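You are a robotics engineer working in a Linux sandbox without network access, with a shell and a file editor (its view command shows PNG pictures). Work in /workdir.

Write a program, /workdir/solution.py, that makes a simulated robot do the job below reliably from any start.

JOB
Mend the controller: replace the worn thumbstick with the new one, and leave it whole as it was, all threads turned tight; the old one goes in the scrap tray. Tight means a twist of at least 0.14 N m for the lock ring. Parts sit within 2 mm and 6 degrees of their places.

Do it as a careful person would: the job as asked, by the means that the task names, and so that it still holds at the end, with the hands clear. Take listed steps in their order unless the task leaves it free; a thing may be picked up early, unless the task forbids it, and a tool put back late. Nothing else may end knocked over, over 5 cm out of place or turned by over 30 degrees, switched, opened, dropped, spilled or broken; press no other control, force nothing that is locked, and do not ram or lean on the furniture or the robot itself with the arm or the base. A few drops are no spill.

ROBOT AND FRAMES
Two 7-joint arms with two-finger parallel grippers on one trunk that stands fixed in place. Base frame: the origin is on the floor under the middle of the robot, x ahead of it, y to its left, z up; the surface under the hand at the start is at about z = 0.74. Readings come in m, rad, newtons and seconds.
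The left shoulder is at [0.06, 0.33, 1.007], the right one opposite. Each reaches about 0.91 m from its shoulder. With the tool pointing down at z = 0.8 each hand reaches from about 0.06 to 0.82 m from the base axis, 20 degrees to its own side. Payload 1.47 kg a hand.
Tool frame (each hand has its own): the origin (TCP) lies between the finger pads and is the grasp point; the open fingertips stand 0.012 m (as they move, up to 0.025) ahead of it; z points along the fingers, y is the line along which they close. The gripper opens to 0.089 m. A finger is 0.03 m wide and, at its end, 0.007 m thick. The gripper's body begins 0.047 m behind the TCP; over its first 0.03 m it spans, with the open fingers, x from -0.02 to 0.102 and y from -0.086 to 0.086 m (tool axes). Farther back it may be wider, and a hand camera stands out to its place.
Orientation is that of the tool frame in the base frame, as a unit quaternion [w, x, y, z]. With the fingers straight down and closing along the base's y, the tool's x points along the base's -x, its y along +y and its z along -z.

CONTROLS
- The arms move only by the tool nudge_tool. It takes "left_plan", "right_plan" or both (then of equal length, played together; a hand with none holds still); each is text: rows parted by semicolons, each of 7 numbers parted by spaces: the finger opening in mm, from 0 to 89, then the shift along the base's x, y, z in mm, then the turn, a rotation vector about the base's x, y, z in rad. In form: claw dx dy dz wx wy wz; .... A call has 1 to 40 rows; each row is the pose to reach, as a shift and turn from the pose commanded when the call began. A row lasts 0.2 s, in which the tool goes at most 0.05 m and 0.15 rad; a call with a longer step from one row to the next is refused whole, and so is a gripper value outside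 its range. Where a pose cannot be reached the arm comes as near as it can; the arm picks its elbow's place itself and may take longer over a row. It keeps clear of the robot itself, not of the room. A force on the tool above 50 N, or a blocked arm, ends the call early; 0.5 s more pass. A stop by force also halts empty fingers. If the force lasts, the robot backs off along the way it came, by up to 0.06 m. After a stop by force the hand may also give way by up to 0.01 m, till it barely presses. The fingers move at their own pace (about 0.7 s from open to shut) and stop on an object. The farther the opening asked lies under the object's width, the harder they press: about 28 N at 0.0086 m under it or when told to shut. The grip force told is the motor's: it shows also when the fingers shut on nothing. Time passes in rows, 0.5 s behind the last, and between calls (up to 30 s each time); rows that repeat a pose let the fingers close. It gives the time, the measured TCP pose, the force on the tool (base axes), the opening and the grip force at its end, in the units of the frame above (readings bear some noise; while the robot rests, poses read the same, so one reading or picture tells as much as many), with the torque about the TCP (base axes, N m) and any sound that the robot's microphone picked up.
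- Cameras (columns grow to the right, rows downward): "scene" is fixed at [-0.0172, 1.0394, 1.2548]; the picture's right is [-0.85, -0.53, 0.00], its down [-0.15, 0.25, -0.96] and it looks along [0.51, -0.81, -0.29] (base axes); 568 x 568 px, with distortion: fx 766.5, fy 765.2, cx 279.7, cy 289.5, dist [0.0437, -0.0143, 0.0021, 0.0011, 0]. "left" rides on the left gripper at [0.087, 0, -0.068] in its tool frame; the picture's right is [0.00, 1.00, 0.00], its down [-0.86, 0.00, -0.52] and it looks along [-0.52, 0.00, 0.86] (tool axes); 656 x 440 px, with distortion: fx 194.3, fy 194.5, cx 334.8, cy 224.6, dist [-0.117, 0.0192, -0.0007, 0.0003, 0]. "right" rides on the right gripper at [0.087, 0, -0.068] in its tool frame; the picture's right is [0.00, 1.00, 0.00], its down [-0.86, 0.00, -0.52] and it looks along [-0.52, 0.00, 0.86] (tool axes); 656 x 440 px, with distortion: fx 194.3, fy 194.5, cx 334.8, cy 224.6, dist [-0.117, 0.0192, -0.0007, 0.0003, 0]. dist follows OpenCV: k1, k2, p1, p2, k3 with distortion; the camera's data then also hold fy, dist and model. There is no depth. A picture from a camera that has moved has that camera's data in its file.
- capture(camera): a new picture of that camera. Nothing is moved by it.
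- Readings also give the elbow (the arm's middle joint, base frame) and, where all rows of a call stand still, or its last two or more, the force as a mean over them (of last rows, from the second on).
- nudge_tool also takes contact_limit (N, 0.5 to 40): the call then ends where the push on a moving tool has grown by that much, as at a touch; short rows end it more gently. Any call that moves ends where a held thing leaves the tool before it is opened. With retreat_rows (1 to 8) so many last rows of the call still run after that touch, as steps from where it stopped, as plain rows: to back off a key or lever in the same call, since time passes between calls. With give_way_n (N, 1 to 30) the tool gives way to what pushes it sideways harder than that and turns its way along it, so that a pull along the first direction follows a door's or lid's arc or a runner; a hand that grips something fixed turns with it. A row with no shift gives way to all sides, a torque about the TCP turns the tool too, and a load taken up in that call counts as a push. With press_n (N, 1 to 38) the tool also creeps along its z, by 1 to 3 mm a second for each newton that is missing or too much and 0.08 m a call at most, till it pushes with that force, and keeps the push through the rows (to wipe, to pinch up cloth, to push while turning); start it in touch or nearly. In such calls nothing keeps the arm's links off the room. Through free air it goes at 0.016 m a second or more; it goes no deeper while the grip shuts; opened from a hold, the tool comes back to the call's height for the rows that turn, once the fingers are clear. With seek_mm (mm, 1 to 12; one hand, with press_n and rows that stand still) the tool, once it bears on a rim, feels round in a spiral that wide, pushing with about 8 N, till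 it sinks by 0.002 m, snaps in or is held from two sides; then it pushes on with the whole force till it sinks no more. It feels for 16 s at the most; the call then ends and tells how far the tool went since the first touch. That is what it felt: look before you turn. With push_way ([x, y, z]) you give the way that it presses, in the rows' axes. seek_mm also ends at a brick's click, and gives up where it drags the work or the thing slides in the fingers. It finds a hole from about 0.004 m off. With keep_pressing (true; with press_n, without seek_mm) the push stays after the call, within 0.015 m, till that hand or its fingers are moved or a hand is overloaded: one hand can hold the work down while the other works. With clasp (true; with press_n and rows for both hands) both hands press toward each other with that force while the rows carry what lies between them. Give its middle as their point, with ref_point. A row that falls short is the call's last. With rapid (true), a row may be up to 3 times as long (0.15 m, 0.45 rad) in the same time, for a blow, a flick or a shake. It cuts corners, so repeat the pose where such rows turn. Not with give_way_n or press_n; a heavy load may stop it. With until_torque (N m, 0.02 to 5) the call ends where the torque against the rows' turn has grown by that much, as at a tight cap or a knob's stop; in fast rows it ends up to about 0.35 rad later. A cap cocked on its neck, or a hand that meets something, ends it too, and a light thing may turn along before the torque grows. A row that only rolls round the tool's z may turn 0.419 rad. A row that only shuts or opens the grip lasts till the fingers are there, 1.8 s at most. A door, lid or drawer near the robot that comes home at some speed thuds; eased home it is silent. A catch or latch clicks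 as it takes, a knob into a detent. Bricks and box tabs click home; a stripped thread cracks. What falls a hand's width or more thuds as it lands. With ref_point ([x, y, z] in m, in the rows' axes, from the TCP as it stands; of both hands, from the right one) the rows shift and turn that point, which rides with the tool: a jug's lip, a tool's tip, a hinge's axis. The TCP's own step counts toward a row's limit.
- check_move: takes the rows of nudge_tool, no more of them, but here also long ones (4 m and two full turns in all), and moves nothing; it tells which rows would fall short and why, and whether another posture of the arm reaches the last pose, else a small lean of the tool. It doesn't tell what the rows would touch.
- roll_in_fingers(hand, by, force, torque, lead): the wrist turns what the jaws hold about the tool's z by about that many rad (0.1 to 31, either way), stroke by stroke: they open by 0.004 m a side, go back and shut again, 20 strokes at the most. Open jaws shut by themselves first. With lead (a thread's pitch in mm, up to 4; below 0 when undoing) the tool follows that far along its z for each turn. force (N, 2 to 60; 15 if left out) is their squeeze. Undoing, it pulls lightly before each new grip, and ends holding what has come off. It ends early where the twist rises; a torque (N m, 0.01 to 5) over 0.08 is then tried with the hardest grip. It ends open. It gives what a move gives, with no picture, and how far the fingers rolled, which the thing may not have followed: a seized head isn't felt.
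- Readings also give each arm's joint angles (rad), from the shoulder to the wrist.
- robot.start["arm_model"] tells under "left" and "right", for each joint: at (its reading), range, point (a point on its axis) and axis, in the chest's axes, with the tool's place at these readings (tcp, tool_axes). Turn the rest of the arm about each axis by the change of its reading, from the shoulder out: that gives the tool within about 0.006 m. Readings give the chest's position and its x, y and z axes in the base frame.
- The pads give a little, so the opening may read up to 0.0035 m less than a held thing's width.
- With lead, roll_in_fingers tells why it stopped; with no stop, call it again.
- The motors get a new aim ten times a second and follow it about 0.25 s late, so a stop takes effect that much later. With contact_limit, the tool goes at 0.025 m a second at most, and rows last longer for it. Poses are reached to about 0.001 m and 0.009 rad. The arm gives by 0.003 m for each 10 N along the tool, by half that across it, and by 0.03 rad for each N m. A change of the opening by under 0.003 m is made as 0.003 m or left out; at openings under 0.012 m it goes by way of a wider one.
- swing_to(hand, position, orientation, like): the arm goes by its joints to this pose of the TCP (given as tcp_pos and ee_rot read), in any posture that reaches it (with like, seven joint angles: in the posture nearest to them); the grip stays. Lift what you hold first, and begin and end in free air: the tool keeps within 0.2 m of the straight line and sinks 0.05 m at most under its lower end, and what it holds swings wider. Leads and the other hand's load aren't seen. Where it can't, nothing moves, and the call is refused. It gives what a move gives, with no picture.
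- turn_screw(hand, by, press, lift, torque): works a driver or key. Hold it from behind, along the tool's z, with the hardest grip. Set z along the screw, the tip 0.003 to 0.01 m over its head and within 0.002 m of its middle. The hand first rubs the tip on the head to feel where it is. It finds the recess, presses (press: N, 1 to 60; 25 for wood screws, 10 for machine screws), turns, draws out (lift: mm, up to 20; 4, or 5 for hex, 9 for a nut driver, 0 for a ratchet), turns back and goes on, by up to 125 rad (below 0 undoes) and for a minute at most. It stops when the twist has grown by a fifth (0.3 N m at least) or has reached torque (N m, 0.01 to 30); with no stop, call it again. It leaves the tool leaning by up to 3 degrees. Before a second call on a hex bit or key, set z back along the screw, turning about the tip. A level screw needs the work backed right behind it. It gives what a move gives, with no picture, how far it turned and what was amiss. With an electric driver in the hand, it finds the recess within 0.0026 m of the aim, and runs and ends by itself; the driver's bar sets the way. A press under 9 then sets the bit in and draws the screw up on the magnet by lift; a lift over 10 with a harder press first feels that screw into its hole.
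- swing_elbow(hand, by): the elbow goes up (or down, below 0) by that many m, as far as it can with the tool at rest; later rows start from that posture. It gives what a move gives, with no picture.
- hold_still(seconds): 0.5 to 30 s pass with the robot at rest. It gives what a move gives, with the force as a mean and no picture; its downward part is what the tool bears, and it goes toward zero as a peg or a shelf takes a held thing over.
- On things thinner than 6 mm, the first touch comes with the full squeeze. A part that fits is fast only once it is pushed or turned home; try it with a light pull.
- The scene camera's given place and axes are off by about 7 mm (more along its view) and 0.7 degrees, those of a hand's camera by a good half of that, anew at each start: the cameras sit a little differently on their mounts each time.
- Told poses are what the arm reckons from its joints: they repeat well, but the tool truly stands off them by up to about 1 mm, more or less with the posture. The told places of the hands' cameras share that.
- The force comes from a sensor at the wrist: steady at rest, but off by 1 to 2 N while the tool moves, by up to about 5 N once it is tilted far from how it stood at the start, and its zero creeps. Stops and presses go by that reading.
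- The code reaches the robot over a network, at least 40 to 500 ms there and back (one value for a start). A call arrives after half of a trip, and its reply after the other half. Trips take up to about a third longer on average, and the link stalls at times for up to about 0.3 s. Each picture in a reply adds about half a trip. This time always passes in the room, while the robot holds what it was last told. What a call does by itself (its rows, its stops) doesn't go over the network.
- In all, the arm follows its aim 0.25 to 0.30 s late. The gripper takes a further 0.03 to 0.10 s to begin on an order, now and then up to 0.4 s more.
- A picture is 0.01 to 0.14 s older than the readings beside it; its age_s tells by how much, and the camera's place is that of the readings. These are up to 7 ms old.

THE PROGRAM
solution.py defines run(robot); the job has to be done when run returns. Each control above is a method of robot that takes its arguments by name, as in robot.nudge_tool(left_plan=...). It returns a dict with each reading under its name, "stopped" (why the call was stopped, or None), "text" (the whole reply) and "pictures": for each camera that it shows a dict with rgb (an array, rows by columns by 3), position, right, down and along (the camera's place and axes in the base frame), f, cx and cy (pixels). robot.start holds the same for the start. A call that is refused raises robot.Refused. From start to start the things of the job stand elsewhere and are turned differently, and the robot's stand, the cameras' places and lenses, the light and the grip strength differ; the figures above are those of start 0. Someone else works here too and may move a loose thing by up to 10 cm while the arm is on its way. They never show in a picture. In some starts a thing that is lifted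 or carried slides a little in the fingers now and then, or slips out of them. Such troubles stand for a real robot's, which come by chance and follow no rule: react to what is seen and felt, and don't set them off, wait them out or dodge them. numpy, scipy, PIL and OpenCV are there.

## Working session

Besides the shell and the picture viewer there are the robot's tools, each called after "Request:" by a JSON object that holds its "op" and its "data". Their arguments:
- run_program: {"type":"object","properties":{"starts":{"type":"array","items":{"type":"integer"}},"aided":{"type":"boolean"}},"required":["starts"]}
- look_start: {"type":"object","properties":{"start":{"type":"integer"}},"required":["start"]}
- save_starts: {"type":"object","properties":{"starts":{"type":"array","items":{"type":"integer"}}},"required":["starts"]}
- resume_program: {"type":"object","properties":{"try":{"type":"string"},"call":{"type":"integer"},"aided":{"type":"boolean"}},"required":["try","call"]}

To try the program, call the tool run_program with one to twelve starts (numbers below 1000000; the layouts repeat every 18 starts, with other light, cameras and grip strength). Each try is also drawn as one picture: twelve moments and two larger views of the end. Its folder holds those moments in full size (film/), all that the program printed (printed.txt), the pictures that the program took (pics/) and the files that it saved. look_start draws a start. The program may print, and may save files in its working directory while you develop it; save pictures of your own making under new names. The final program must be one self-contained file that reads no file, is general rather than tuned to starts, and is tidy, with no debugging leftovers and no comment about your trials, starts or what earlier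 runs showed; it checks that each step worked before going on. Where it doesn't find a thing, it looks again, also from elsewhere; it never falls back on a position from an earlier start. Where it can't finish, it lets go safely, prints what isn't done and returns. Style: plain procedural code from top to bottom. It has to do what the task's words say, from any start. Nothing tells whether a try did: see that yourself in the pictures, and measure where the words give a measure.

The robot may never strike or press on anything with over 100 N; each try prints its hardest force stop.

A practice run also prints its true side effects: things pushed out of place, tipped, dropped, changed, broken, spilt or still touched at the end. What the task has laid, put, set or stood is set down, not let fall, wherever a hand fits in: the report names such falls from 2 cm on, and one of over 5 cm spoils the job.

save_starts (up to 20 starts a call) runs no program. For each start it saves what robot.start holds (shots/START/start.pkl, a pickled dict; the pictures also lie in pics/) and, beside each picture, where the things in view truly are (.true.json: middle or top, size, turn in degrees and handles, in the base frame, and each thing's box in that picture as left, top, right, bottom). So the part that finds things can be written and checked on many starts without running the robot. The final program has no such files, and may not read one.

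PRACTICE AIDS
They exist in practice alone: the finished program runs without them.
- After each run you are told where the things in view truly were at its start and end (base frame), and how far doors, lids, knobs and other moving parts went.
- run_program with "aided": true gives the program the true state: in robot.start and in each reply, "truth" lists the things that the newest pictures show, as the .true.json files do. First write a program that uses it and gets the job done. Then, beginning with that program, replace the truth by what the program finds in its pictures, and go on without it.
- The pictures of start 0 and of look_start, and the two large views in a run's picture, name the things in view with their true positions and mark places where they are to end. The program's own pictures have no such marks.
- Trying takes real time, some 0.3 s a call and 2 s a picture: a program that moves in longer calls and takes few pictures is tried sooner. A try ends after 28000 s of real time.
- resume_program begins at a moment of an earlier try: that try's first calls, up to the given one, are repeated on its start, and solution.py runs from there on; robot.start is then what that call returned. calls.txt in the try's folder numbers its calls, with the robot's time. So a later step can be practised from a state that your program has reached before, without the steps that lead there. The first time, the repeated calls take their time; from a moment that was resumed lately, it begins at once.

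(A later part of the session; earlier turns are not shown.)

```bash
cd /workdir; ls runs/011_start2; grep -v "^ *#" runs/011_start2/log.txt | cut -c1-200 | head -330
```

```text
calls.txt
film
film.png
log.txt
pics
printed.txt
solution.py
views.pkl
> survey ()
  > find_controller ((view#4, view#6, view#8))
    fit (view#4) <[623.8  88.  740. ] yaw -0.7 up 0.0> q=0.67 [0.75 0.56 0.  ] [0.   0.   5.55] 
    fit (view#6) <[624.6  92.6 740. ] yaw -0.4 up 0.0> q=0.56 [-0.19  0.39  0.  ] [0.   0.   0.09] 
    fit (view#8) <[625.3  95.9 740. ] yaw 0.2 up 0.0> q=0.70 [-0.74 -0.52  0.  ] [0.   0.   1.52] 
    fit (view#8) <[880.6 -16.3 740. ] yaw -71.4 up 0.0> q=0.24 [ 0.49 -0.01  0.  ] [ 0.   0.  -0.1] 
    fit (view#8) <[ 841.3 -168.8  740. ] yaw 38.8 up 0.0> q=0.19 [-0.14  0.34  0.  ] [0.   0.   0.21] 
  < find_controller <[625.3  95.9 740. ] yaw 0.2 up 0.0> 1.6s  
  > find_tray (view#4)
  < find_tray <[598.4 -99.  740. ] yaw 137.3 up 0.0> 0.2s  
  > find_tray (view#6)
  < find_tray <[ 599.9 -101.6  740. ] yaw 137.0 up 0.0> 0.2s  
  > find_tray (view#8)
  < find_tray <[ 601.3 -101.3  740. ] yaw 135.0 up 0.0> 0.2s  
< survey (view#4, view#6, view#8) 14.0s  
> spot_part (view#4, new thumbstick)
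  fit (view#4) <[532.4  22.5 740. ] yaw 60.6 up 0.0> q=0.57 [-0.1  -0.88  0.  ] [0.   0.   0.56] 
  fit (view#4) <[532.5  22.3 740. ] yaw 73.8 up 0.0> q=0.50 [-1.25  0.11  0.  ] [ 0.    0.   -1.23] 
  fit (view#4) <[ 243.  -114.4  740. ] yaw 75.5 up 0.0> q=0.18 [1.03 2.25 0.  ] [0.   0.   0.48] 
  fit (view#4) <[ 243.4 -113.3  740. ] yaw 60.0 up 0.0> q=0.19 [1.41 3.29 0.  ] [ 0.  0. -0.] 
  fit (view#4) <[ 243.6 -287.6  740. ] yaw 60.2 up 0.0> q=0.23 [2.64 2.02 0.  ] [0.   0.   0.17] 
  fit (view#4) <[ 225.1 -291.2  740. ] yaw 75.6 up 0.0> q=0.19 [-0.32  1.96  0.  ] [0.   0.   0.57] 
  fit (view#4) <[226.4 161.  740. ] yaw 15.4 up 0.0> q=0.34 [-0.57 -0.53  0.  ] [0.   0.   0.37] 
  fit (view#4) <[253.5 170.  740. ] yaw 44.4 up 0.0> q=0.25 [2.48 1.32 0.  ] [ 0.    0.   -0.59] 
  fit (view#4) <[ 236.5 -333.2  740. ] yaw 60.9 up 0.0> q=0.24 [ 0.16 -1.    0.  ] [0.  0.  0.9] 
  fit (view#4) <[ 235.9 -333.2  740. ] yaw 46.0 up 0.0> q=0.23 [0.78 0.15 0.  ] [0.   0.   1.04] 
< spot_part <[532.4  22.5 740. ] yaw 60.6 up 0.0> 0.4s T [0.535, 0.025, 0.756] 61.0 0 
> spot_part (view#6, new thumbstick)
  fit (view#6) <[532.8  26.9 740. ] yaw 60.3 up 0.0> q=0.73 [-0.85 -0.56  0.  ] [0.   0.   0.31] 
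  fit (view#6) <[532.8  26.8 740. ] yaw 71.9 up 0.0> q=0.64 [-0.93 -0.66  0.  ] [ 0.   0.  -3.1] 
  fit (view#6) <[ 252.3 -125.2  740. ] yaw 60.0 up 0.0> q=0.17 [1.52 1.56 0.  ] [ 0.    0.   -0.01] 
  fit (view#6) <[ 252.1 -125.   740. ] yaw 75.3 up 0.0> q=0.16 [0.15 1.77 0.  ] [0.  0.  0.3] 
  fit (view#6) <[ 252.6 -257.6  740. ] yaw 75.0 up 0.0> q=0.15 [0.67 0.64 0.  ] [ 0.    0.   -0.03] 
  fit (view#6) <[ 252.9 -257.3  740. ] yaw 59.8 up 0.0> q=0.15 [0.99 0.9  0.  ] [ 0.    0.   -0.17] 
  fit (view#6) <[ 236.3 -357.   740. ] yaw 44.2 up 0.0> q=0.20 [2.3  1.14 0.  ] [ 0.    0.   -0.83] 
  fit (view#6) <[ 234.6 -359.6  740. ] yaw 30.3 up 0.0> q=0.23 [ 0.56 -1.51  0.  ] [0.   0.   0.31] 
  fit (view#6) <[255.8  68.3 740. ] yaw -1.6 up 0.0> q=0.35 [0.13 0.63 0.  ] [ 0.    0.   -1.64] 
  fit (view#6) <[256.   68.6 740. ] yaw 77.0 up 0.0> q=0.33 [ 0.25 -0.28  0.  ] [0.   0.   1.95] 
< spot_part <[532.8  26.9 740. ] yaw 60.3 up 0.0> 0.5s T [0.535, 0.025, 0.756] 61.0 0 
> spot_part (view#8, new thumbstick)
  fit (view#8) <[534.2  29.1 740. ] yaw 73.1 up 0.0> q=0.58 [-0.78  0.31  0.  ] [ 0.    0.   -1.95] 
  fit (view#8) <[534.2  29.5 740. ] yaw 60.1 up 0.0> q=0.63 [-0.82  0.69  0.  ] [0.   0.   0.14] 
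  fit (view#8) <[ 237.3 -389.4  740. ] yaw 28.7 up 0.0> q=0.21 [ 0.9  -1.22  0.  ] [ 0.    0.   -1.33] 
  fit (view#8) <[ 235.6 -388.3  740. ] yaw 43.7 up 0.0> q=0.22 [-0.83  1.06  0.  ] [ 0.    0.   -1.32] 
  fit (view#8) <[257.6 -28.6 740. ] yaw 73.3 up 0.0> q=0.32 [-0.54  0.82  0.  ] [ 0.   0.  -1.7] 
  fit (view#8) <[257.8 -28.3 740. ] yaw 61.2 up 0.0> q=0.31 [-0.28  1.09  0.  ] [0.   0.   1.17] 
  fit (view#8) <[ 254.5 -142.8  740. ] yaw 75.0 up 0.0> q=0.18 [ 1.26 -2.18  0.  ] [0. 0. 0.] 
  fit (view#8) <[ 254.2 -143.5  740. ] yaw -0.1 up 0.0> q=0.17 [-0.24 -2.87  0.  ] [ 0.    0.   -0.06] 
  fit (view#8) <[ 253.3 -256.3  740. ] yaw 75.2 up 0.0> q=0.13 [1.27 0.7  0.  ] [0.   0.   0.22] 
  fit (view#8) <[ 253.5 -288.9  740. ] yaw 59.8 up 0.0> q=0.16 [1.46 2.95 0.  ] [ 0.    0.   -0.18] 
< spot_part <[534.2  29.5 740. ] yaw 60.1 up 0.0> 0.4s T [0.535, 0.025, 0.756] 61.0 0 
> locate (new thumbstick)
  > spot_part (view#10, new thumbstick)
    fit (view#10) <[262.8 -95.9 740. ] yaw 15.1 up 0.0> q=0.13 [ 1.02 -0.86  0.  ] [0.   0.   0.06] 
    fit (view#10) <[262.8 -95.7 740. ] yaw 30.0 up 0.0> q=0.13 [ 1.01 -0.68  0.  ] [0.   0.   0.03] 
    fit (view#10) <[ 262.6 -129.4  740. ] yaw 15.0 up 0.0> q=0.12 [0.75 0.1  0.  ] [0.   0.   0.04] 
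    fit (view#10) <[ 262.6 -129.4  740. ] yaw 30.1 up 0.0> q=0.14 [0.82 0.14 0.  ] [0.   0.   0.08] 
    fit (view#10) <[534.4  27.6 740. ] yaw 59.8 up 0.0> q=0.72 [-0.58  0.12  0.  ] [ 0.    0.   -0.17] 
    fit (view#10) <[534.5  27.6 740. ] yaw 69.1 up 0.0> q=0.62 [-0.51  0.11  0.  ] [ 0.   0.  -5.9] 
    fit (view#10) <[466.8 278.4 740. ] yaw 15.0 up 0.0> q=0.00 [0. 0. 0.] [0. 0. 0.] 
    fit (view#10) <[467.2 277.1 740. ] yaw 29.5 up 0.0> q=0.68 [ 0.4  -0.11  0.  ] [ 0.    0.   -0.55] 
    fit (view#10) <[278.2  44.4 740. ] yaw 77.2 up 0.0> q=0.60 [3.8  0.37 0.  ] [0.   0.   2.21] 
    fit (view#10) <[285.4  41.4 740. ] yaw 60.6 up 0.0> q=0.39 [11.  -1.4  0. ] [0.   0.   0.57] 
  < spot_part <[534.4  27.6 740. ] yaw 59.8 up 0.0> 0.4s T [0.535, 0.025, 0.756] 61.0 0 
< locate view#10 6.0s T [0.535, 0.025, 0.756] 61.0 0 
> free_spot (None)
< free_spot [642.5 235.  740. ] 0.0s  
> feel_table ([642.5 235.  740. ])
< feel_table None 9.7s  
> calibrate ()
  fit (view#18) <[625.   91.7 744.9] yaw 0.0 up 0.0> q=0.77 [ 0.79 -0.2   4.49] [ 0.    0.   -0.14] 
  fit (view#20) <[624.1  89.9 744.1] yaw -0.2 up 0.0> q=0.67 [0.83 2.03 3.66] [ 0.    0.   -0.37] 
  fit (view#22) <[624.6  91.8 744.5] yaw -0.1 up 0.0> q=0.76 [ 2.38 -0.09  4.07] [ 0.    0.   -0.26] 
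  fit (view#24) <[625.   91.6 744.4] yaw -0.0 up 0.0> q=0.70 [-0.21 -0.21  4.05] [ 0.    0.   -0.16] 
  fit (view#26) <[626.   90.9 744.4] yaw -0.1 up 0.0> q=0.71 [ 0.73 -1.    4.01] [ 0.    0.   -0.23] 
  fit (view#29) <[626.3  91.  744.6] yaw -0.1 up 0.0> q=0.69 [ 0.08 -2.9   4.17] [ 0.    0.   -0.24] 
  fit (view#32) <[626.   90.8 745. ] yaw -0.1 up 0.0> q=0.69 [ 0.73 -1.01  4.56] [ 0.    0.   -0.23] 
  fit (view#18, view#20, view#22, view#24, view#26, view#29, view#32) <[625.1  90.8 740.4] yaw 0.1 up 0.0> q=0.70 [-0.03  0.08  0.  ] [0.   0.   0.05] <[ 0.2  0.2 -0.1] yaw -0.0 up 0.1>
< calibrate True 28.3s  
> unscrew_ring ()
  > reach_into_controller (lock ring, <[625.1  90.8 782.4] yaw 0.1 up 0.0>)
  < reach_into_controller True 14.1s T [0.625, 0.09, 0.788] -90.0 0 
  !!MOVED #45 lock ring [0.625, 0.09, 0.788] -90.0 -> [0.625, 0.09, 0.797] 70.0 0 tcp [0.6248, 0.0904, 0.8169]
  > shut_on (lock ring, <[624.8  90.3 793. ] yaw 159.9 up 0.3>, 0.0543)
  < shut_on True 1.4s T [0.625, 0.09, 0.797] 70.0 0 <[-0.   0.  23.8] yaw 0.0 up 180.0>
< unscrew_ring None 90.3s T [0.625, 0.09, 0.836] 70.0 0 
> set_aside ()
  > free_spot (lock ring, ())
  < free_spot [640.  230.  740.4] 0.0s T [0.625, 0.09, 0.836] 70.0 0 
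  > check_hold (view#51)
    fit (view#51) <[-0.  -0.3 24.8] yaw -0.0 up 179.9> q=0.79 [ 0.01 -0.3   0.96] [-0.05  0.12 -0.  ] 
    fit (view#51) <[-0.5 -0.3 25.2] yaw 0.0 up 179.7> q=0.81 [ 0.05 -0.3  -0.11] [-0.19 -0.26  0.  ] 
  < check_hold True 0.1s T [0.64, 0.231, 0.83] -90.0 0 <[-0.  -0.3 24.8] yaw -0.0 up 179.9>
  > spot_is_bare (view#51, lock ring, [640.  230.  740.4])
  < spot_is_bare True 0.3s T [0.64, 0.231, 0.83] -90.0 0 
  > touch_down (<[640.1 229.7 765. ] yaw 0.1 up 179.9>)
  < touch_down True 9.6s T [0.641, 0.23, 0.746] -90.0 0 
  released lock ring [0.641, 0.23, 0.746] -90.0 0
< set_aside None 23.5s  
> take_out (face plate)
  > reach_into_controller (face plate, <[625.1  90.8 789.4] yaw 0.1 up 0.0>)
  < reach_into_controller True 10.5s T [0.625, 0.09, 0.798] -90.0 0 
  > shut_on (face plate, <[625.1  90.8 789.4] yaw 0.1 up 0.0>, 0.0419)
  < shut_on True 2.1s T [0.626, 0.091, 0.799] -90.0 0 <[-0.6  0.  30.8] yaw 0.1 up 179.7>
< take_out None 14.9s T [0.626, 0.091, 0.835] -90.0 0 
> set_aside ()
  > free_spot (face plate, ())
  < free_spot [530.  227.5 740.4] 0.0s T [0.626, 0.091, 0.835] -90.0 0 
  > check_hold (view#71)
    fit (view#71) <[-0.6 -0.1 30.8] yaw 0.2 up 179.0> q=0.55 [-0.   -0.06 -0.  ] [-0.02 -0.75  0.14] 
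    fit (view#71) <[-2.9  0.  32.4] yaw 0.8 up 177.1> q=0.62 [ 1.68  0.03 -1.35] [-0.02  3.12  0.72] 
  < check_hold True 0.1s T [0.531, 0.227, 0.834] -90.0 0 <[-0.6 -0.1 30.8] yaw 0.2 up 179.0>
  > spot_is_bare (view#71, face plate, [530.  227.5 740.4])
  < spot_is_bare True 0.3s T [0.531, 0.227, 0.834] -90.0 0 
  > touch_down (<[531.1 227.4 771.3] yaw 0.1 up 179.0>)
  < touch_down True 9.2s T [0.532, 0.227, 0.749] -90.0 0 
  released face plate [0.532, 0.227, 0.749] -90.0 0
< set_aside None 15.8s  
> take_out (dust collar)
  > reach_into_controller (dust collar, <[632.1  90.8 795.4] yaw 0.1 up 0.0>)
  < reach_into_controller True 10.1s T [0.632, 0.09, 0.799] -90.0 0 
  > shut_on (dust collar, <[632.1  90.8 795.4] yaw 0.1 up 0.0>, 0.0216)
  < shut_on True 1.2s T [0.632, 0.091, 0.799] -90.0 0 <[-3.8  0.  26.7] yaw 0.0 up 179.7>
< take_out None 13.3s T [0.632, 0.091, 0.832] -90.0 0 
> set_aside ()
  > free_spot (dust collar, ())
  < free_spot [422.5  90.  740.4] 0.0s T [0.632, 0.091, 0.832] -90.0 0 
  > check_hold (view#93)
    fit (view#93) <[-4.2  0.  26.4] yaw 0.0 up 180.0> q=0.83 [-0.38  0.   -0.34] [ 0.01 -0.36  0.  ] 
    fit (view#93) <[-6.1 -0.  28.1] yaw -0.0 up 177.3> q=0.87 [ 1.19 -0.03 -1.09] [ 0.08  2.73 -0.  ] 
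  < check_hold True 0.1s T [0.423, 0.089, 0.829] -90.0 0 <[-4.2  0.  26.4] yaw 0.0 up 180.0>
  > spot_is_bare (view#93, dust collar, [422.5  90.  740.4])
  < spot_is_bare True 0.3s T [0.423, 0.089, 0.829] -90.0 0 
  > touch_down (<[426.7  90.  766.9] yaw 0.1 up 180.0>)
  < touch_down True 9.9s T [0.423, 0.09, 0.744] -90.0 0 
  released dust collar [0.423, 0.09, 0.744] -90.0 0
< set_aside None 17.8s  
> take_out (worn thumbstick)
  > reach_into_controller (worn thumbstick, <[632.1  90.8 784.4] yaw 0.1 up 0.0>)
  < reach_into_controller True 8.2s T [0.632, 0.091, 0.801] -90.0 0 
  > shut_on (worn thumbstick, <[632.1  90.8 784.4] yaw 0.1 up 0.0>, 0.0168)
  < shut_on True 1.0s T [0.632, 0.091, 0.801] -90.0 0 <[-3.9  0.  30.7] yaw -0.2 up 179.8>
< take_out None 11.3s T [0.632, 0.09, 0.842] -90.0 0 
> scrap (worn thumbstick)
  > tray_still_there ()
    > find_tray (view#112)
    < find_tray <[ 601.9 -103.8  740.4] yaw 137.1 up 0.0> 0.2s T [0.594, -0.096, 0.844] -128.0 0 
  < tray_still_there True 1.4s T [0.594, -0.096, 0.844] -128.0 0 
  > touch_down (<[598.1 -98.7 774.3] yaw -38.5 up 180.0>)
  < touch_down True 8.3s T [0.595, -0.097, 0.761] -129.0 0 
  released worn thumbstick [0.595, -0.097, 0.76] -129.0 0
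< scrap None 14.3s T [0.595, -0.097, 0.76] -129.0 0 
> put_in (new thumbstick)
  > pick_up (new thumbstick)
    > locate (new thumbstick)
      > spot_part (view#120, new thumbstick)
        fit (view#120) <[414.3 341.3 740.4] yaw 43.3 up 0.0> q=0.28 [0.3  0.82 0.  ] [ 0.    0.   -1.66] 
        fit (view#120) <[417.1 339.1 740.4] yaw -0.6 up 0.0> q=0.26 [ 0.75 -1.36  0.  ] [ 0.    0.   -0.55] 
        fit (view#120) <[270.4  14.3 740.4] yaw 15.1 up 0.0> q=0.23 [1.09 1.19 0.  ] [0.   0.   0.09] 
        fit (view#120) <[270.4  14.3 740.4] yaw 0.1 up 0.0> q=0.22 [ 1.09 -0.02  0.  ] [0.   0.   0.06] 
        fit (view#120) <[270.7 -51.7 740.4] yaw 0.1 up 0.0> q=0.13 [1.35 0.37 0.  ] [0.   0.   0.06] 
        fit (view#120) <[270.6 -51.8 740.4] yaw 15.0 up 0.0> q=0.14 [1.35 0.32 0.  ] [ 0.    0.   -0.04] 
        fit (view#120) <[270.6 -68.4 740.4] yaw 15.1 up 0.0> q=0.14 [ 1.31 -0.52  0.  ] [0.   0.   0.11] 
        fit (view#120) <[270.8 -73.2 740.4] yaw 30.1 up 0.0> q=0.15 [ 0.27 -1.67  0.  ] [0.   0.   0.08] 
        fit (view#120) <[ 270.7 -102.4  740.4] yaw 15.0 up 0.0> q=0.12 [ 1.35 -0.49  0.  ] [0.   0.   0.02] 
        fit (view#120) <[ 270.6 -102.3  740.4] yaw 30.1 up 0.0> q=0.13 [ 1.34 -0.39  0.  ] [0.   0.   0.08] 
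      < spot_part None 0.5s T [0.535, 0.025, 0.756] 61.0 0 
      > spot_part (view#122, new thumbstick)
        fit (view#122) <[524.7 689.9 740.4] yaw 0.1 up 0.0> q=0.19 [-1.03 -2.76  0.  ] [0.   0.   0.13] 
        fit (view#122) <[505.  690.2 740.4] yaw 60.2 up 0.0> q=0.16 [2.13 1.06 0.  ] [0.  0.  0.2] 
        fit (view#122) <[ 233.6 -135.1  740.4] yaw 14.3 up 0.0> q=0.21 [0.73 0.68 0.  ] [ 0.    0.   -0.67] 
        fit (view#122) <[ 250.8 -132.   740.4] yaw 45.0 up 0.0> q=0.20 [1.07 0.2  0.  ] [0. 0. 0.] 
        fit (view#122) <[243.6 -27.4 740.4] yaw 14.7 up 0.0> q=0.23 [-0.31 -0.43  0.  ] [ 0.    0.   -0.31] 
        fit (view#122) <[260.5 -25.6 740.4] yaw 45.1 up 0.0> q=0.17 [ 1.03 -1.02  0.  ] [0.  0.  0.1] 
        fit (view#122) <[535.2  25.9 740.4] yaw 60.9 up 0.0> q=0.70 [ 0.18 -0.27  0.  ] [0.   0.   0.87] 
        fit (view#122) <[535.3  25.9 740.4] yaw 70.7 up 0.0> q=0.61 [ 0.26 -0.28  0.  ] [ 0.    0.   -4.32] 
        fit (view#122) <[ 236.3 -357.3  740.4] yaw 44.2 up 0.0> q=0.21 [ 1.09 -1.55  0.  ] [ 0.    0.   -0.84] 
        fit (view#122) <[ 251.5 -337.1  740.4] yaw 60.0 up 0.0> q=0.21 [1.9  0.67 0.  ] [0. 0. 0.] 
      < spot_part <[535.2  25.9 740.4] yaw 60.9 up 0.0> 0.4s T [0.535, 0.025, 0.756] 61.0 0 
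      > spot_part (view#124, new thumbstick)
        fit (view#124) <[413.  343.3 740.4] yaw 44.0 up 0.0> q=0.32 [0.19 0.32 0.  ] [ 0.    0.   -1.04] 
        fit (view#124) <[416.8 339.6 740.4] yaw 59.6 up 0.0> q=0.32 [ 2.76 -3.44  0.  ] [ 0.   0.  -0.4] 
        fit (view#124) <[271.2 -38.6 740.4] yaw 0.1 up 0.0> q=0.14 [ 1.91 -0.84  0.  ] [0.   0.   0.08] 
        fit (view#124) <[271.1 -49.9 740.4] yaw 15.0 up 0.0> q=0.14 [ 0.64 -0.07  0.  ] [0.   0.   0.04] 
        fit (view#124) <[249.4   6.5 740.4] yaw 0.5 up 0.0> q=0.20 [ 2.94 -0.26  0.  ] [0.   0.   0.51] 
        fit (view#124) <[250.5   7.8 740.4] yaw 15.4 up 0.0> q=0.20 [ 2.79 -0.23  0.  ] [0.   0.   0.35] 
        fit (view#124) <[271.3 -90.4 740.4] yaw 15.1 up 0.0> q=0.13 [ 0.78 -0.81  0.  ] [0.   0.   0.06] 
        fit (view#124) <[271.3 -90.4 740.4] yaw 30.0 up 0.0> q=0.13 [ 0.75 -0.76  0.  ] [0.   0.   0.01] 
        fit (view#124) <[ 271.4 -169.4  740.4] yaw 30.0 up 0.0> q=0.13 [0.94 0.08 0.  ] [ 0.    0.   -0.01] 
        fit (view#124) <[ 271.4 -158.2  740.4] yaw 45.0 up 0.0> q=0.12 [0.85 0.52 0.  ] [ 0.    0.   -0.03] 
      < spot_part None 0.4s T [0.535, 0.025, 0.756] 61.0 0 
      > spot_part (view#126, new thumbstick)
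        fit (view#126) <[ 236.2 -263.1  740.4] yaw 74.9 up 0.0> q=0.19 [-0.41 -0.62  0.  ] [ 0.    0.   -0.12] 
        fit (view#126) <[ 256.4 -271.7  740.4] yaw 60.3 up 0.0> q=0.22 [ 0.6  -0.78  0.  ] [0.   0.   0.28] 
        fit (view#126) <[256.9  68.3 740.4] yaw 45.3 up 0.0> q=0.19 [ 1.08 -1.42  0.  ] [0.  0.  0.3] 
        fit (view#126) <[256.9  65.  740.4] yaw 60.1 up 0.0> q=0.19 [ 1.12 -3.48  0.  ] [0.   0.   0.15] 
        fit (view#126) <[ 236.6 -185.5  740.4] yaw 74.8 up 0.0> q=0.17 [1.15 4.33 0.  ] [ 0.    0.   -0.18] 
        fit (view#126) <[ 235.7 -189.8  740.4] yaw 0.1 up 0.0> q=0.16 [1.54 1.18 0.  ] [0.   0.   0.13] 
        fit (view#126) <[535.3  25.8 740.4] yaw 59.9 up 0.0> q=0.58 [0.31 0.18 0.  ] [ 0.    0.   -0.05] 
        fit (view#126) <[535.4  25.7 740.4] yaw 45.9 up 0.0> q=0.55 [0.41 0.13 0.  ] [0.   0.   0.95] 
        fit (view#126) <[256.3 -75.1 740.4] yaw 60.2 up 0.0> q=0.18 [2.98 3.67 0.  ] [0.   0.   0.25] 
        fit (view#126) <[255.9 -84.4 740.4] yaw 75.5 up 0.0> q=0.16 [ 0.23 -0.82  0.  ] [0.   0.   0.53] 
      < spot_part <[535.3  25.8 740.4] yaw 59.9 up 0.0> 0.5s T [0.535, 0.025, 0.756] 61.0 0 
      > spot_part (view#128, new thumbstick)
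        fit (view#128) <[411.  346.8 740.4] yaw 44.4 up 0.0> q=0.37 [-0.57  1.27  0.  ] [ 0.    0.   -0.62] 
        fit (view#128) <[415.2 344.1 740.4] yaw 0.4 up 0.0> q=0.31 [ 0.   -0.17  0.  ] [0.   0.   0.43] 
        fit (view#128) <[270.9 -37.2 740.4] yaw -0.0 up 0.0> q=0.13 [1.55 0.52 0.  ] [ 0.    0.   -0.02] 
        fit (view#128) <[270.9 -37.  740.4] yaw 15.0 up 0.0> q=0.13 [0.35 0.66 0.  ] [0.   0.   0.02] 
        fit (view#128) <[270.7  13.7 740.4] yaw 14.9 up 0.0> q=0.21 [1.37 3.18 0.  ] [ 0.    0.   -0.06] 
        fit (view#128) <[270.6  10.9 740.4] yaw -0.3 up 0.0> q=0.17 [1.32 0.42 0.  ] [ 0.    0.   -0.34] 
        fit (view#128) <[535.3  26.1 740.4] yaw 60.7 up 0.0> q=0.70 [ 0.25 -0.06  0.  ] [0.   0.   0.69] 
        fit (view#128) <[535.3  26.1 740.4] yaw 70.3 up 0.0> q=0.65 [ 0.3  -0.14  0.  ] [ 0.    0.   -4.73] 
        fit (view#128) <[408.6  45.2 740.4] yaw 74.9 up 0.0> q=0.69 [-1.9   0.44  0.  ] [ 0.    0.   -0.12] 
        fit (view#128) <[393.6  48.9 740.4] yaw -3.0 up 0.0> q=0.47 [-1.27  0.54  0.  ] [ 0.    0.   -3.03] 
      < spot_part <[535.3  26.1 740.4] yaw 60.7 up 0.0> 0.4s T [0.535, 0.025, 0.756] 61.0 0 
    < locate view#128 16.5s T [0.535, 0.025, 0.756] 61.0 0 
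    > plan_grasp (new thumbstick)
    < plan_grasp (<[535.3  26.1 789.1] yaw 0.1 up 180.0>, (13.8, 27.5, 0), False) 0.0s T [0.535, 0.025, 0.756] 61.0 0 
    > still_there (view#136, new thumbstick)
      fit (view#136) <[535.3  25.8 740.4] yaw 60.9 up 0.0> q=0.53 [ 0.09 -0.33  0.  ] [0.   0.   0.19] 
    < still_there True 0.0s T [0.535, 0.025, 0.756] 61.0 0 
    fit (view#128, view#136) <[535.3  25.9 740.4] yaw 61.0 up 0.0> q=0.58 [ 0.05 -0.21  0.  ] [0.   0.   0.27] 
    > still_there (view#142, new thumbstick)
      fit (view#142) <[535.3  25.7 740.4] yaw 61.3 up 0.0> q=0.55 [ 0.02 -0.2   0.  ] [0.  0.  0.3] 
    < still_there True 0.0s T [0.535, 0.025, 0.756] 61.0 0 
    > shut_on (new thumbstick, <[535.3  25.9 740.4] yaw 61.0 up 0.0>, 0.0138)
    < shut_on True 1.3s T [0.535, 0.026, 0.757] 61.0 0 <[ 0.   0.  48.5] yaw 29.2 up 179.6>
  < pick_up False 34.8s T [0.535, 0.026, 0.842] 61.0 0 
  > set_aside ()
    > free_spot (new thumbstick, ())
    < free_spot [477.5 -30.  740.4] 0.0s T [0.535, 0.026, 0.842] 61.0 0 
    > check_hold (view#146)
      fit (view#146) <[-0.   0.3 48.3] yaw 29.3 up 179.7> q=0.64 [-0.04  0.29 -0.22] [0.09 0.17 0.17] 
      fit (view#146) <[-0.5  0.2 49.5] yaw 30.3 up 177.7> q=0.65 [ 1.07  0.19 -2.47] [ 0.77 -3.19  1.1 ] 
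    < check_hold True 0.1s T [0.477, -0.03, 0.842] 62.0 0 <[-0.   0.3 48.3] yaw 29.3 up 179.7>
    > spot_is_bare (view#146, new thumbstick, [477.5 -30.  740.4])
    < spot_is_bare True 0.3s T [0.477, -0.03, 0.842] 62.0 0 
    > touch_down (<[477.4 -29.6 787.9] yaw 0.1 up 179.8>)
    < touch_down True 7.2s T [0.477, -0.03, 0.757] 61.0 0 
    released new thumbstick [0.477, -0.03, 0.756] 61.0 0
  < set_aside None 12.5s  
  > pick_up (new thumbstick)
    > locate (new thumbstick)
      > spot_part (view#153, new thumbstick)
        fit (view#153) <[400.5 290.4 740.4] yaw 30.1 up 0.0> q=0.32 [ 0.36 -0.06  0.  ] [0.   0.   0.07] 
        fit (view#153) <[401.2 290.6 740.4] yaw 45.6 up 0.0> q=0.28 [1.06 0.13 0.  ] [0.  0.  0.6] 
        fit (view#153) <[ 262.  -110.3  740.4] yaw 74.9 up 0.0> q=0.10 [0.1  1.29 0.  ] [ 0.    0.   -0.07] 
        fit (view#153) <[ 261.8 -109.7  740.4] yaw 59.9 up 0.0> q=0.10 [-0.1   1.95  0.  ] [ 0.    0.   -0.15] 
        fit (view#153) <[477.3 -29.5 740.4] yaw 60.2 up 0.0> q=0.70 [-0.22  0.5   0.  ] [0.   0.   0.19] 
        fit (view#153) <[477.3 -29.5 740.4] yaw 69.3 up 0.0> q=0.66 [-0.17  0.46  0.  ] [ 0.    0.   -5.68] 
        fit (view#153) <[ 261.2 -199.2  740.4] yaw 74.8 up 0.0> q=0.10 [0.46 1.33 0.  ] [ 0.    0.   -0.18] 
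        fit (view#153) <[ 261.2 -178.7  740.4] yaw 0.5 up 0.0> q=0.11 [0.52 0.2  0.  ] [0.   0.   0.45] 
        fit (view#153) <[ 261.6 -263.3  740.4] yaw 74.5 up 0.0> q=0.11 [-0.31  0.59  0.  ] [ 0.    0.   -0.46] 
        fit (view#153) <[ 262.1 -263.4  740.4] yaw 44.9 up 0.0> q=0.15 [-1.   -0.71  0.  ] [ 0.    0.   -0.12] 
      < spot_part <[477.3 -29.5 740.4] yaw 60.2 up 0.0> 0.5s T [0.477, -0.03, 0.756] 61.0 0 
    < locate view#153 2.9s T [0.477, -0.03, 0.756] 61.0 0 
    > plan_grasp (new thumbstick)
    < plan_grasp (<[480.7 -31.5 770.9] yaw -29.8 up 180.0>, (16.8, 9.3, 4), True) 0.0s T [0.477, -0.03, 0.756] 61.0 0 
    > still_there (view#160, new thumbstick)
      fit (view#160) <[477.4 -29.6 740.4] yaw 60.1 up 0.0> q=0.64 [ 0.13 -0.09  0.  ] [ 0.    0.   -0.14] 
    < still_there True 0.0s T [0.477, -0.03, 0.756] 61.0 0 
    fit (view#153, view#160) <[477.4 -29.5 740.4] yaw 60.2 up 0.0> q=0.66 [ 0.08 -0.05  0.  ] [0.   0.   0.01] 
    > still_there (view#166, new thumbstick)
      fit (view#166) <[477.5 -29.8 740.4] yaw 60.5 up 0.0> q=0.64 [ 0.14 -0.23  0.  ] [0.   0.   0.33] 
    < still_there True 0.0s T [0.477, -0.03, 0.756] 61.0 0 
    > shut_on (new thumbstick, <[477.4 -29.5 740.4] yaw 60.2 up 0.0>, 0.0168)
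    < shut_on True 1.0s T [0.477, -0.03, 0.757] 61.0 0 <[-3.3  0.  30.6] yaw 0.4 up 179.7>
  < pick_up True 19.8s T [0.477, -0.03, 0.842] 61.0 0 
  > insert ()
    > check_hold (view#170)
      fit (view#170) <[-2.7 -0.1 31.1] yaw 0.3 up 179.6> q=0.29 [ 0.69 -0.07  0.53] [-0.02 -0.21 -0.07] 
      fit (view#170) <[-0.8 -0.1 26.2] yaw -1.8 up 169.8> q=0.48 [-1.08 -0.06  1.27] [-2.15  1.67 -2.57] 
    < check_hold False 0.1s T [0.633, 0.092, 0.841] 90.0 0 <[-0.8 -0.1 26.2] yaw -1.8 up 169.8>
  < insert False 2.7s T [0.633, 0.092, 0.841] 90.0 0 
  > set_aside ()
    > free_spot (new thumbstick, ())
    < free_spot [477.5 -30.  740.4] 0.0s T [0.633, 0.092, 0.841] 90.0 0 
    > check_hold (view#173)
      fit (view#173) <[-0.9 -0.  26.3] yaw -1.9 up 170.0> q=0.42 [-0.13  0.04  0.14] [ 0.05  0.17 -0.08] 
      fit (view#173) <[-2.2 -0.1 28.7] yaw -2.2 up 173.6> q=0.62 [ 0.08 -0.03  1.06] [ 1.78  3.52 -0.18] 
    < check_hold True 0.1s T [0.474, -0.031, 0.836] 90.0 10 <[-2.2 -0.1 28.7] yaw -2.2 up 173.6>
    > spot_is_bare (view#173, new thumbstick, [477.5 -30.  740.4])
    < spot_is_bare True 0.3s T [0.474, -0.031, 0.836] 90.0 10 
    > touch_down (<[476.5 -30.3 768.4] yaw 0.1 up 173.6>)
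    < touch_down True 7.9s T [0.475, -0.03, 0.757] 90.0 6 
    released new thumbstick [0.477, -0.03, 0.756] 90.0 0
  < set_aside None 15.1s  
  > pick_up (new thumbstick)
    > locate (new thumbstick)
      > spot_part (view#181, new thumbstick)
        fit (view#181) <[402.7 300.5 740.4] yaw 29.4 up 0.0> q=0.35 [ 0.15 -0.02  0.  ] [ 0.    0.   -0.57] 
        fit (view#181) <[404.6 299.3 740.4] yaw 44.9 up 0.0> q=0.24 [ 1.95 -1.21  0.  ] [ 0.    0.   -0.12] 
        fit (view#181) <[ 261.7 -103.1  740.4] yaw 75.3 up 0.0> q=0.11 [-0.23  0.02  0.  ] [0.   0.   0.26] 
        fit (view#181) <[ 261.6 -109.3  740.4] yaw 59.8 up 0.0> q=0.10 [0.93 1.   0.  ] [ 0.   0.  -0.2] 
        fit (view#181) <[477.4 -29.7 740.4] yaw -0.3 up 0.0> q=0.65 [-0.14  0.31  0.  ] [ 0.    0.   -0.26] 
        fit (view#181) <[477.3 -29.8 740.4] yaw 77.2 up 0.0> q=0.57 [-0.2   0.24  0.  ] [0.   0.   2.16] 
        fit (view#181) <[ 261.9 -203.4  740.4] yaw 0.4 up 0.0> q=0.11 [-0.04 -0.38  0.  ] [0.   0.   0.42] 
        fit (view#181) <[ 261.9 -203.1  740.4] yaw 60.0 up 0.0> q=0.13 [ 0.05 -0.1   0.  ] [0.   0.   0.05] 
        fit (view#181) <[ 261.3 -262.9  740.4] yaw 74.7 up 0.0> q=0.12 [-0.58  0.82  0.  ] [ 0.    0.   -0.27] 
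        fit (view#181) <[ 261.7 -259.5  740.4] yaw 0.5 up 0.0> q=0.11 [-0.23  0.63  0.  ] [0.   0.   0.47] 
      < spot_part <[477.4 -29.7 740.4] yaw -0.3 up 0.0> 0.5s T [0.477, -0.03, 0.756] 90.0 0 
    < locate view#181 2.7s T [0.477, -0.03, 0.756] 90.0 0 
    > plan_grasp (new thumbstick)
    < plan_grasp (<[481.4 -29.7 770.9] yaw -0.3 up 180.0>, (16.8, 9.3, 4), True) 0.0s T [0.477, -0.03, 0.756] 90.0 0 
    > still_there (view#188, new thumbstick)
      fit (view#188) <[477.2 -29.9 740.4] yaw -0.2 up 0.0> q=0.60 [-0.19 -0.25  0.  ] [0.   0.   0.06] 
    < still_there True 0.0s T [0.477, -0.03, 0.756] 90.0 0 
    fit (view#181, view#188) <[477.3 -29.9 740.4] yaw -0.6 up 0.0> q=0.61 [-0.11 -0.16  0.  ] [ 0.    0.   -0.39] 
    > still_there (view#194, new thumbstick)
      fit (view#194) <[477.5 -29.8 740.4] yaw -0.3 up 0.0> q=0.62 [0.22 0.06 0.  ] [0.   0.   0.32] 
    < still_there True 0.0s T [0.477, -0.03, 0.756] 90.0 0 
    > shut_on (new thumbstick, <[477.3 -29.9 740.4] yaw -0.6 up 0.0>, 0.0168)
    < shut_on True 1.1s T [0.477, -0.03, 0.757] 90.0 0 <[-4.3  0.  30.4] yaw 0.3 up 179.7>
  < pick_up True 20.2s T [0.477, -0.03, 0.842] 90.0 0 
  > insert ()
    > check_hold (view#198)
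      fit (view#198) <[-3.8 -0.1 30.8] yaw 0.2 up 179.6> q=0.41 [ 0.42 -0.09  0.43] [-0.04 -0.13 -0.15] 
      fit (view#198) <[-1.9 -0.1 29.4] yaw -2.4 up 176.9> q=0.59 [ 0.87 -0.07 -0.48] [-2.91  1.65 -2.64] 
    < check_hold True 0.1s T [0.632, 0.091, 0.841] 90.0 0 <[-1.9 -0.1 29.4] yaw -2.4 up 176.9>
    ["left joints allow a turn about the tool's z of: [3.84, -2.967]", 'the left tool went since the first touch: [0.0005, 0.0005, 0.0001]']
    released new thumbstick [0.632, 0.091, 0.801] 89.0 0
    > sits_at (new thumbstick, <[632.1  90.8 784.4] yaw 0.1 up 0.0>)
      fit (view#213) <[632.2  90.7 785. ] yaw -0.4 up 0.4> q=0.52 [ 0.03 -0.03  0.55] [-0.25  0.32 -0.51] 
    < sits_at True 3.4s T [0.632, 0.091, 0.801] 89.0 0 
  < insert True 41.3s  
< put_in None 146.3s T [0.632, 0.091, 0.801] 89.0 0 
> put_in (dust collar)
  > pick_up (dust collar)
    > locate (dust collar)
      > spot_part (view#215, dust collar)
```

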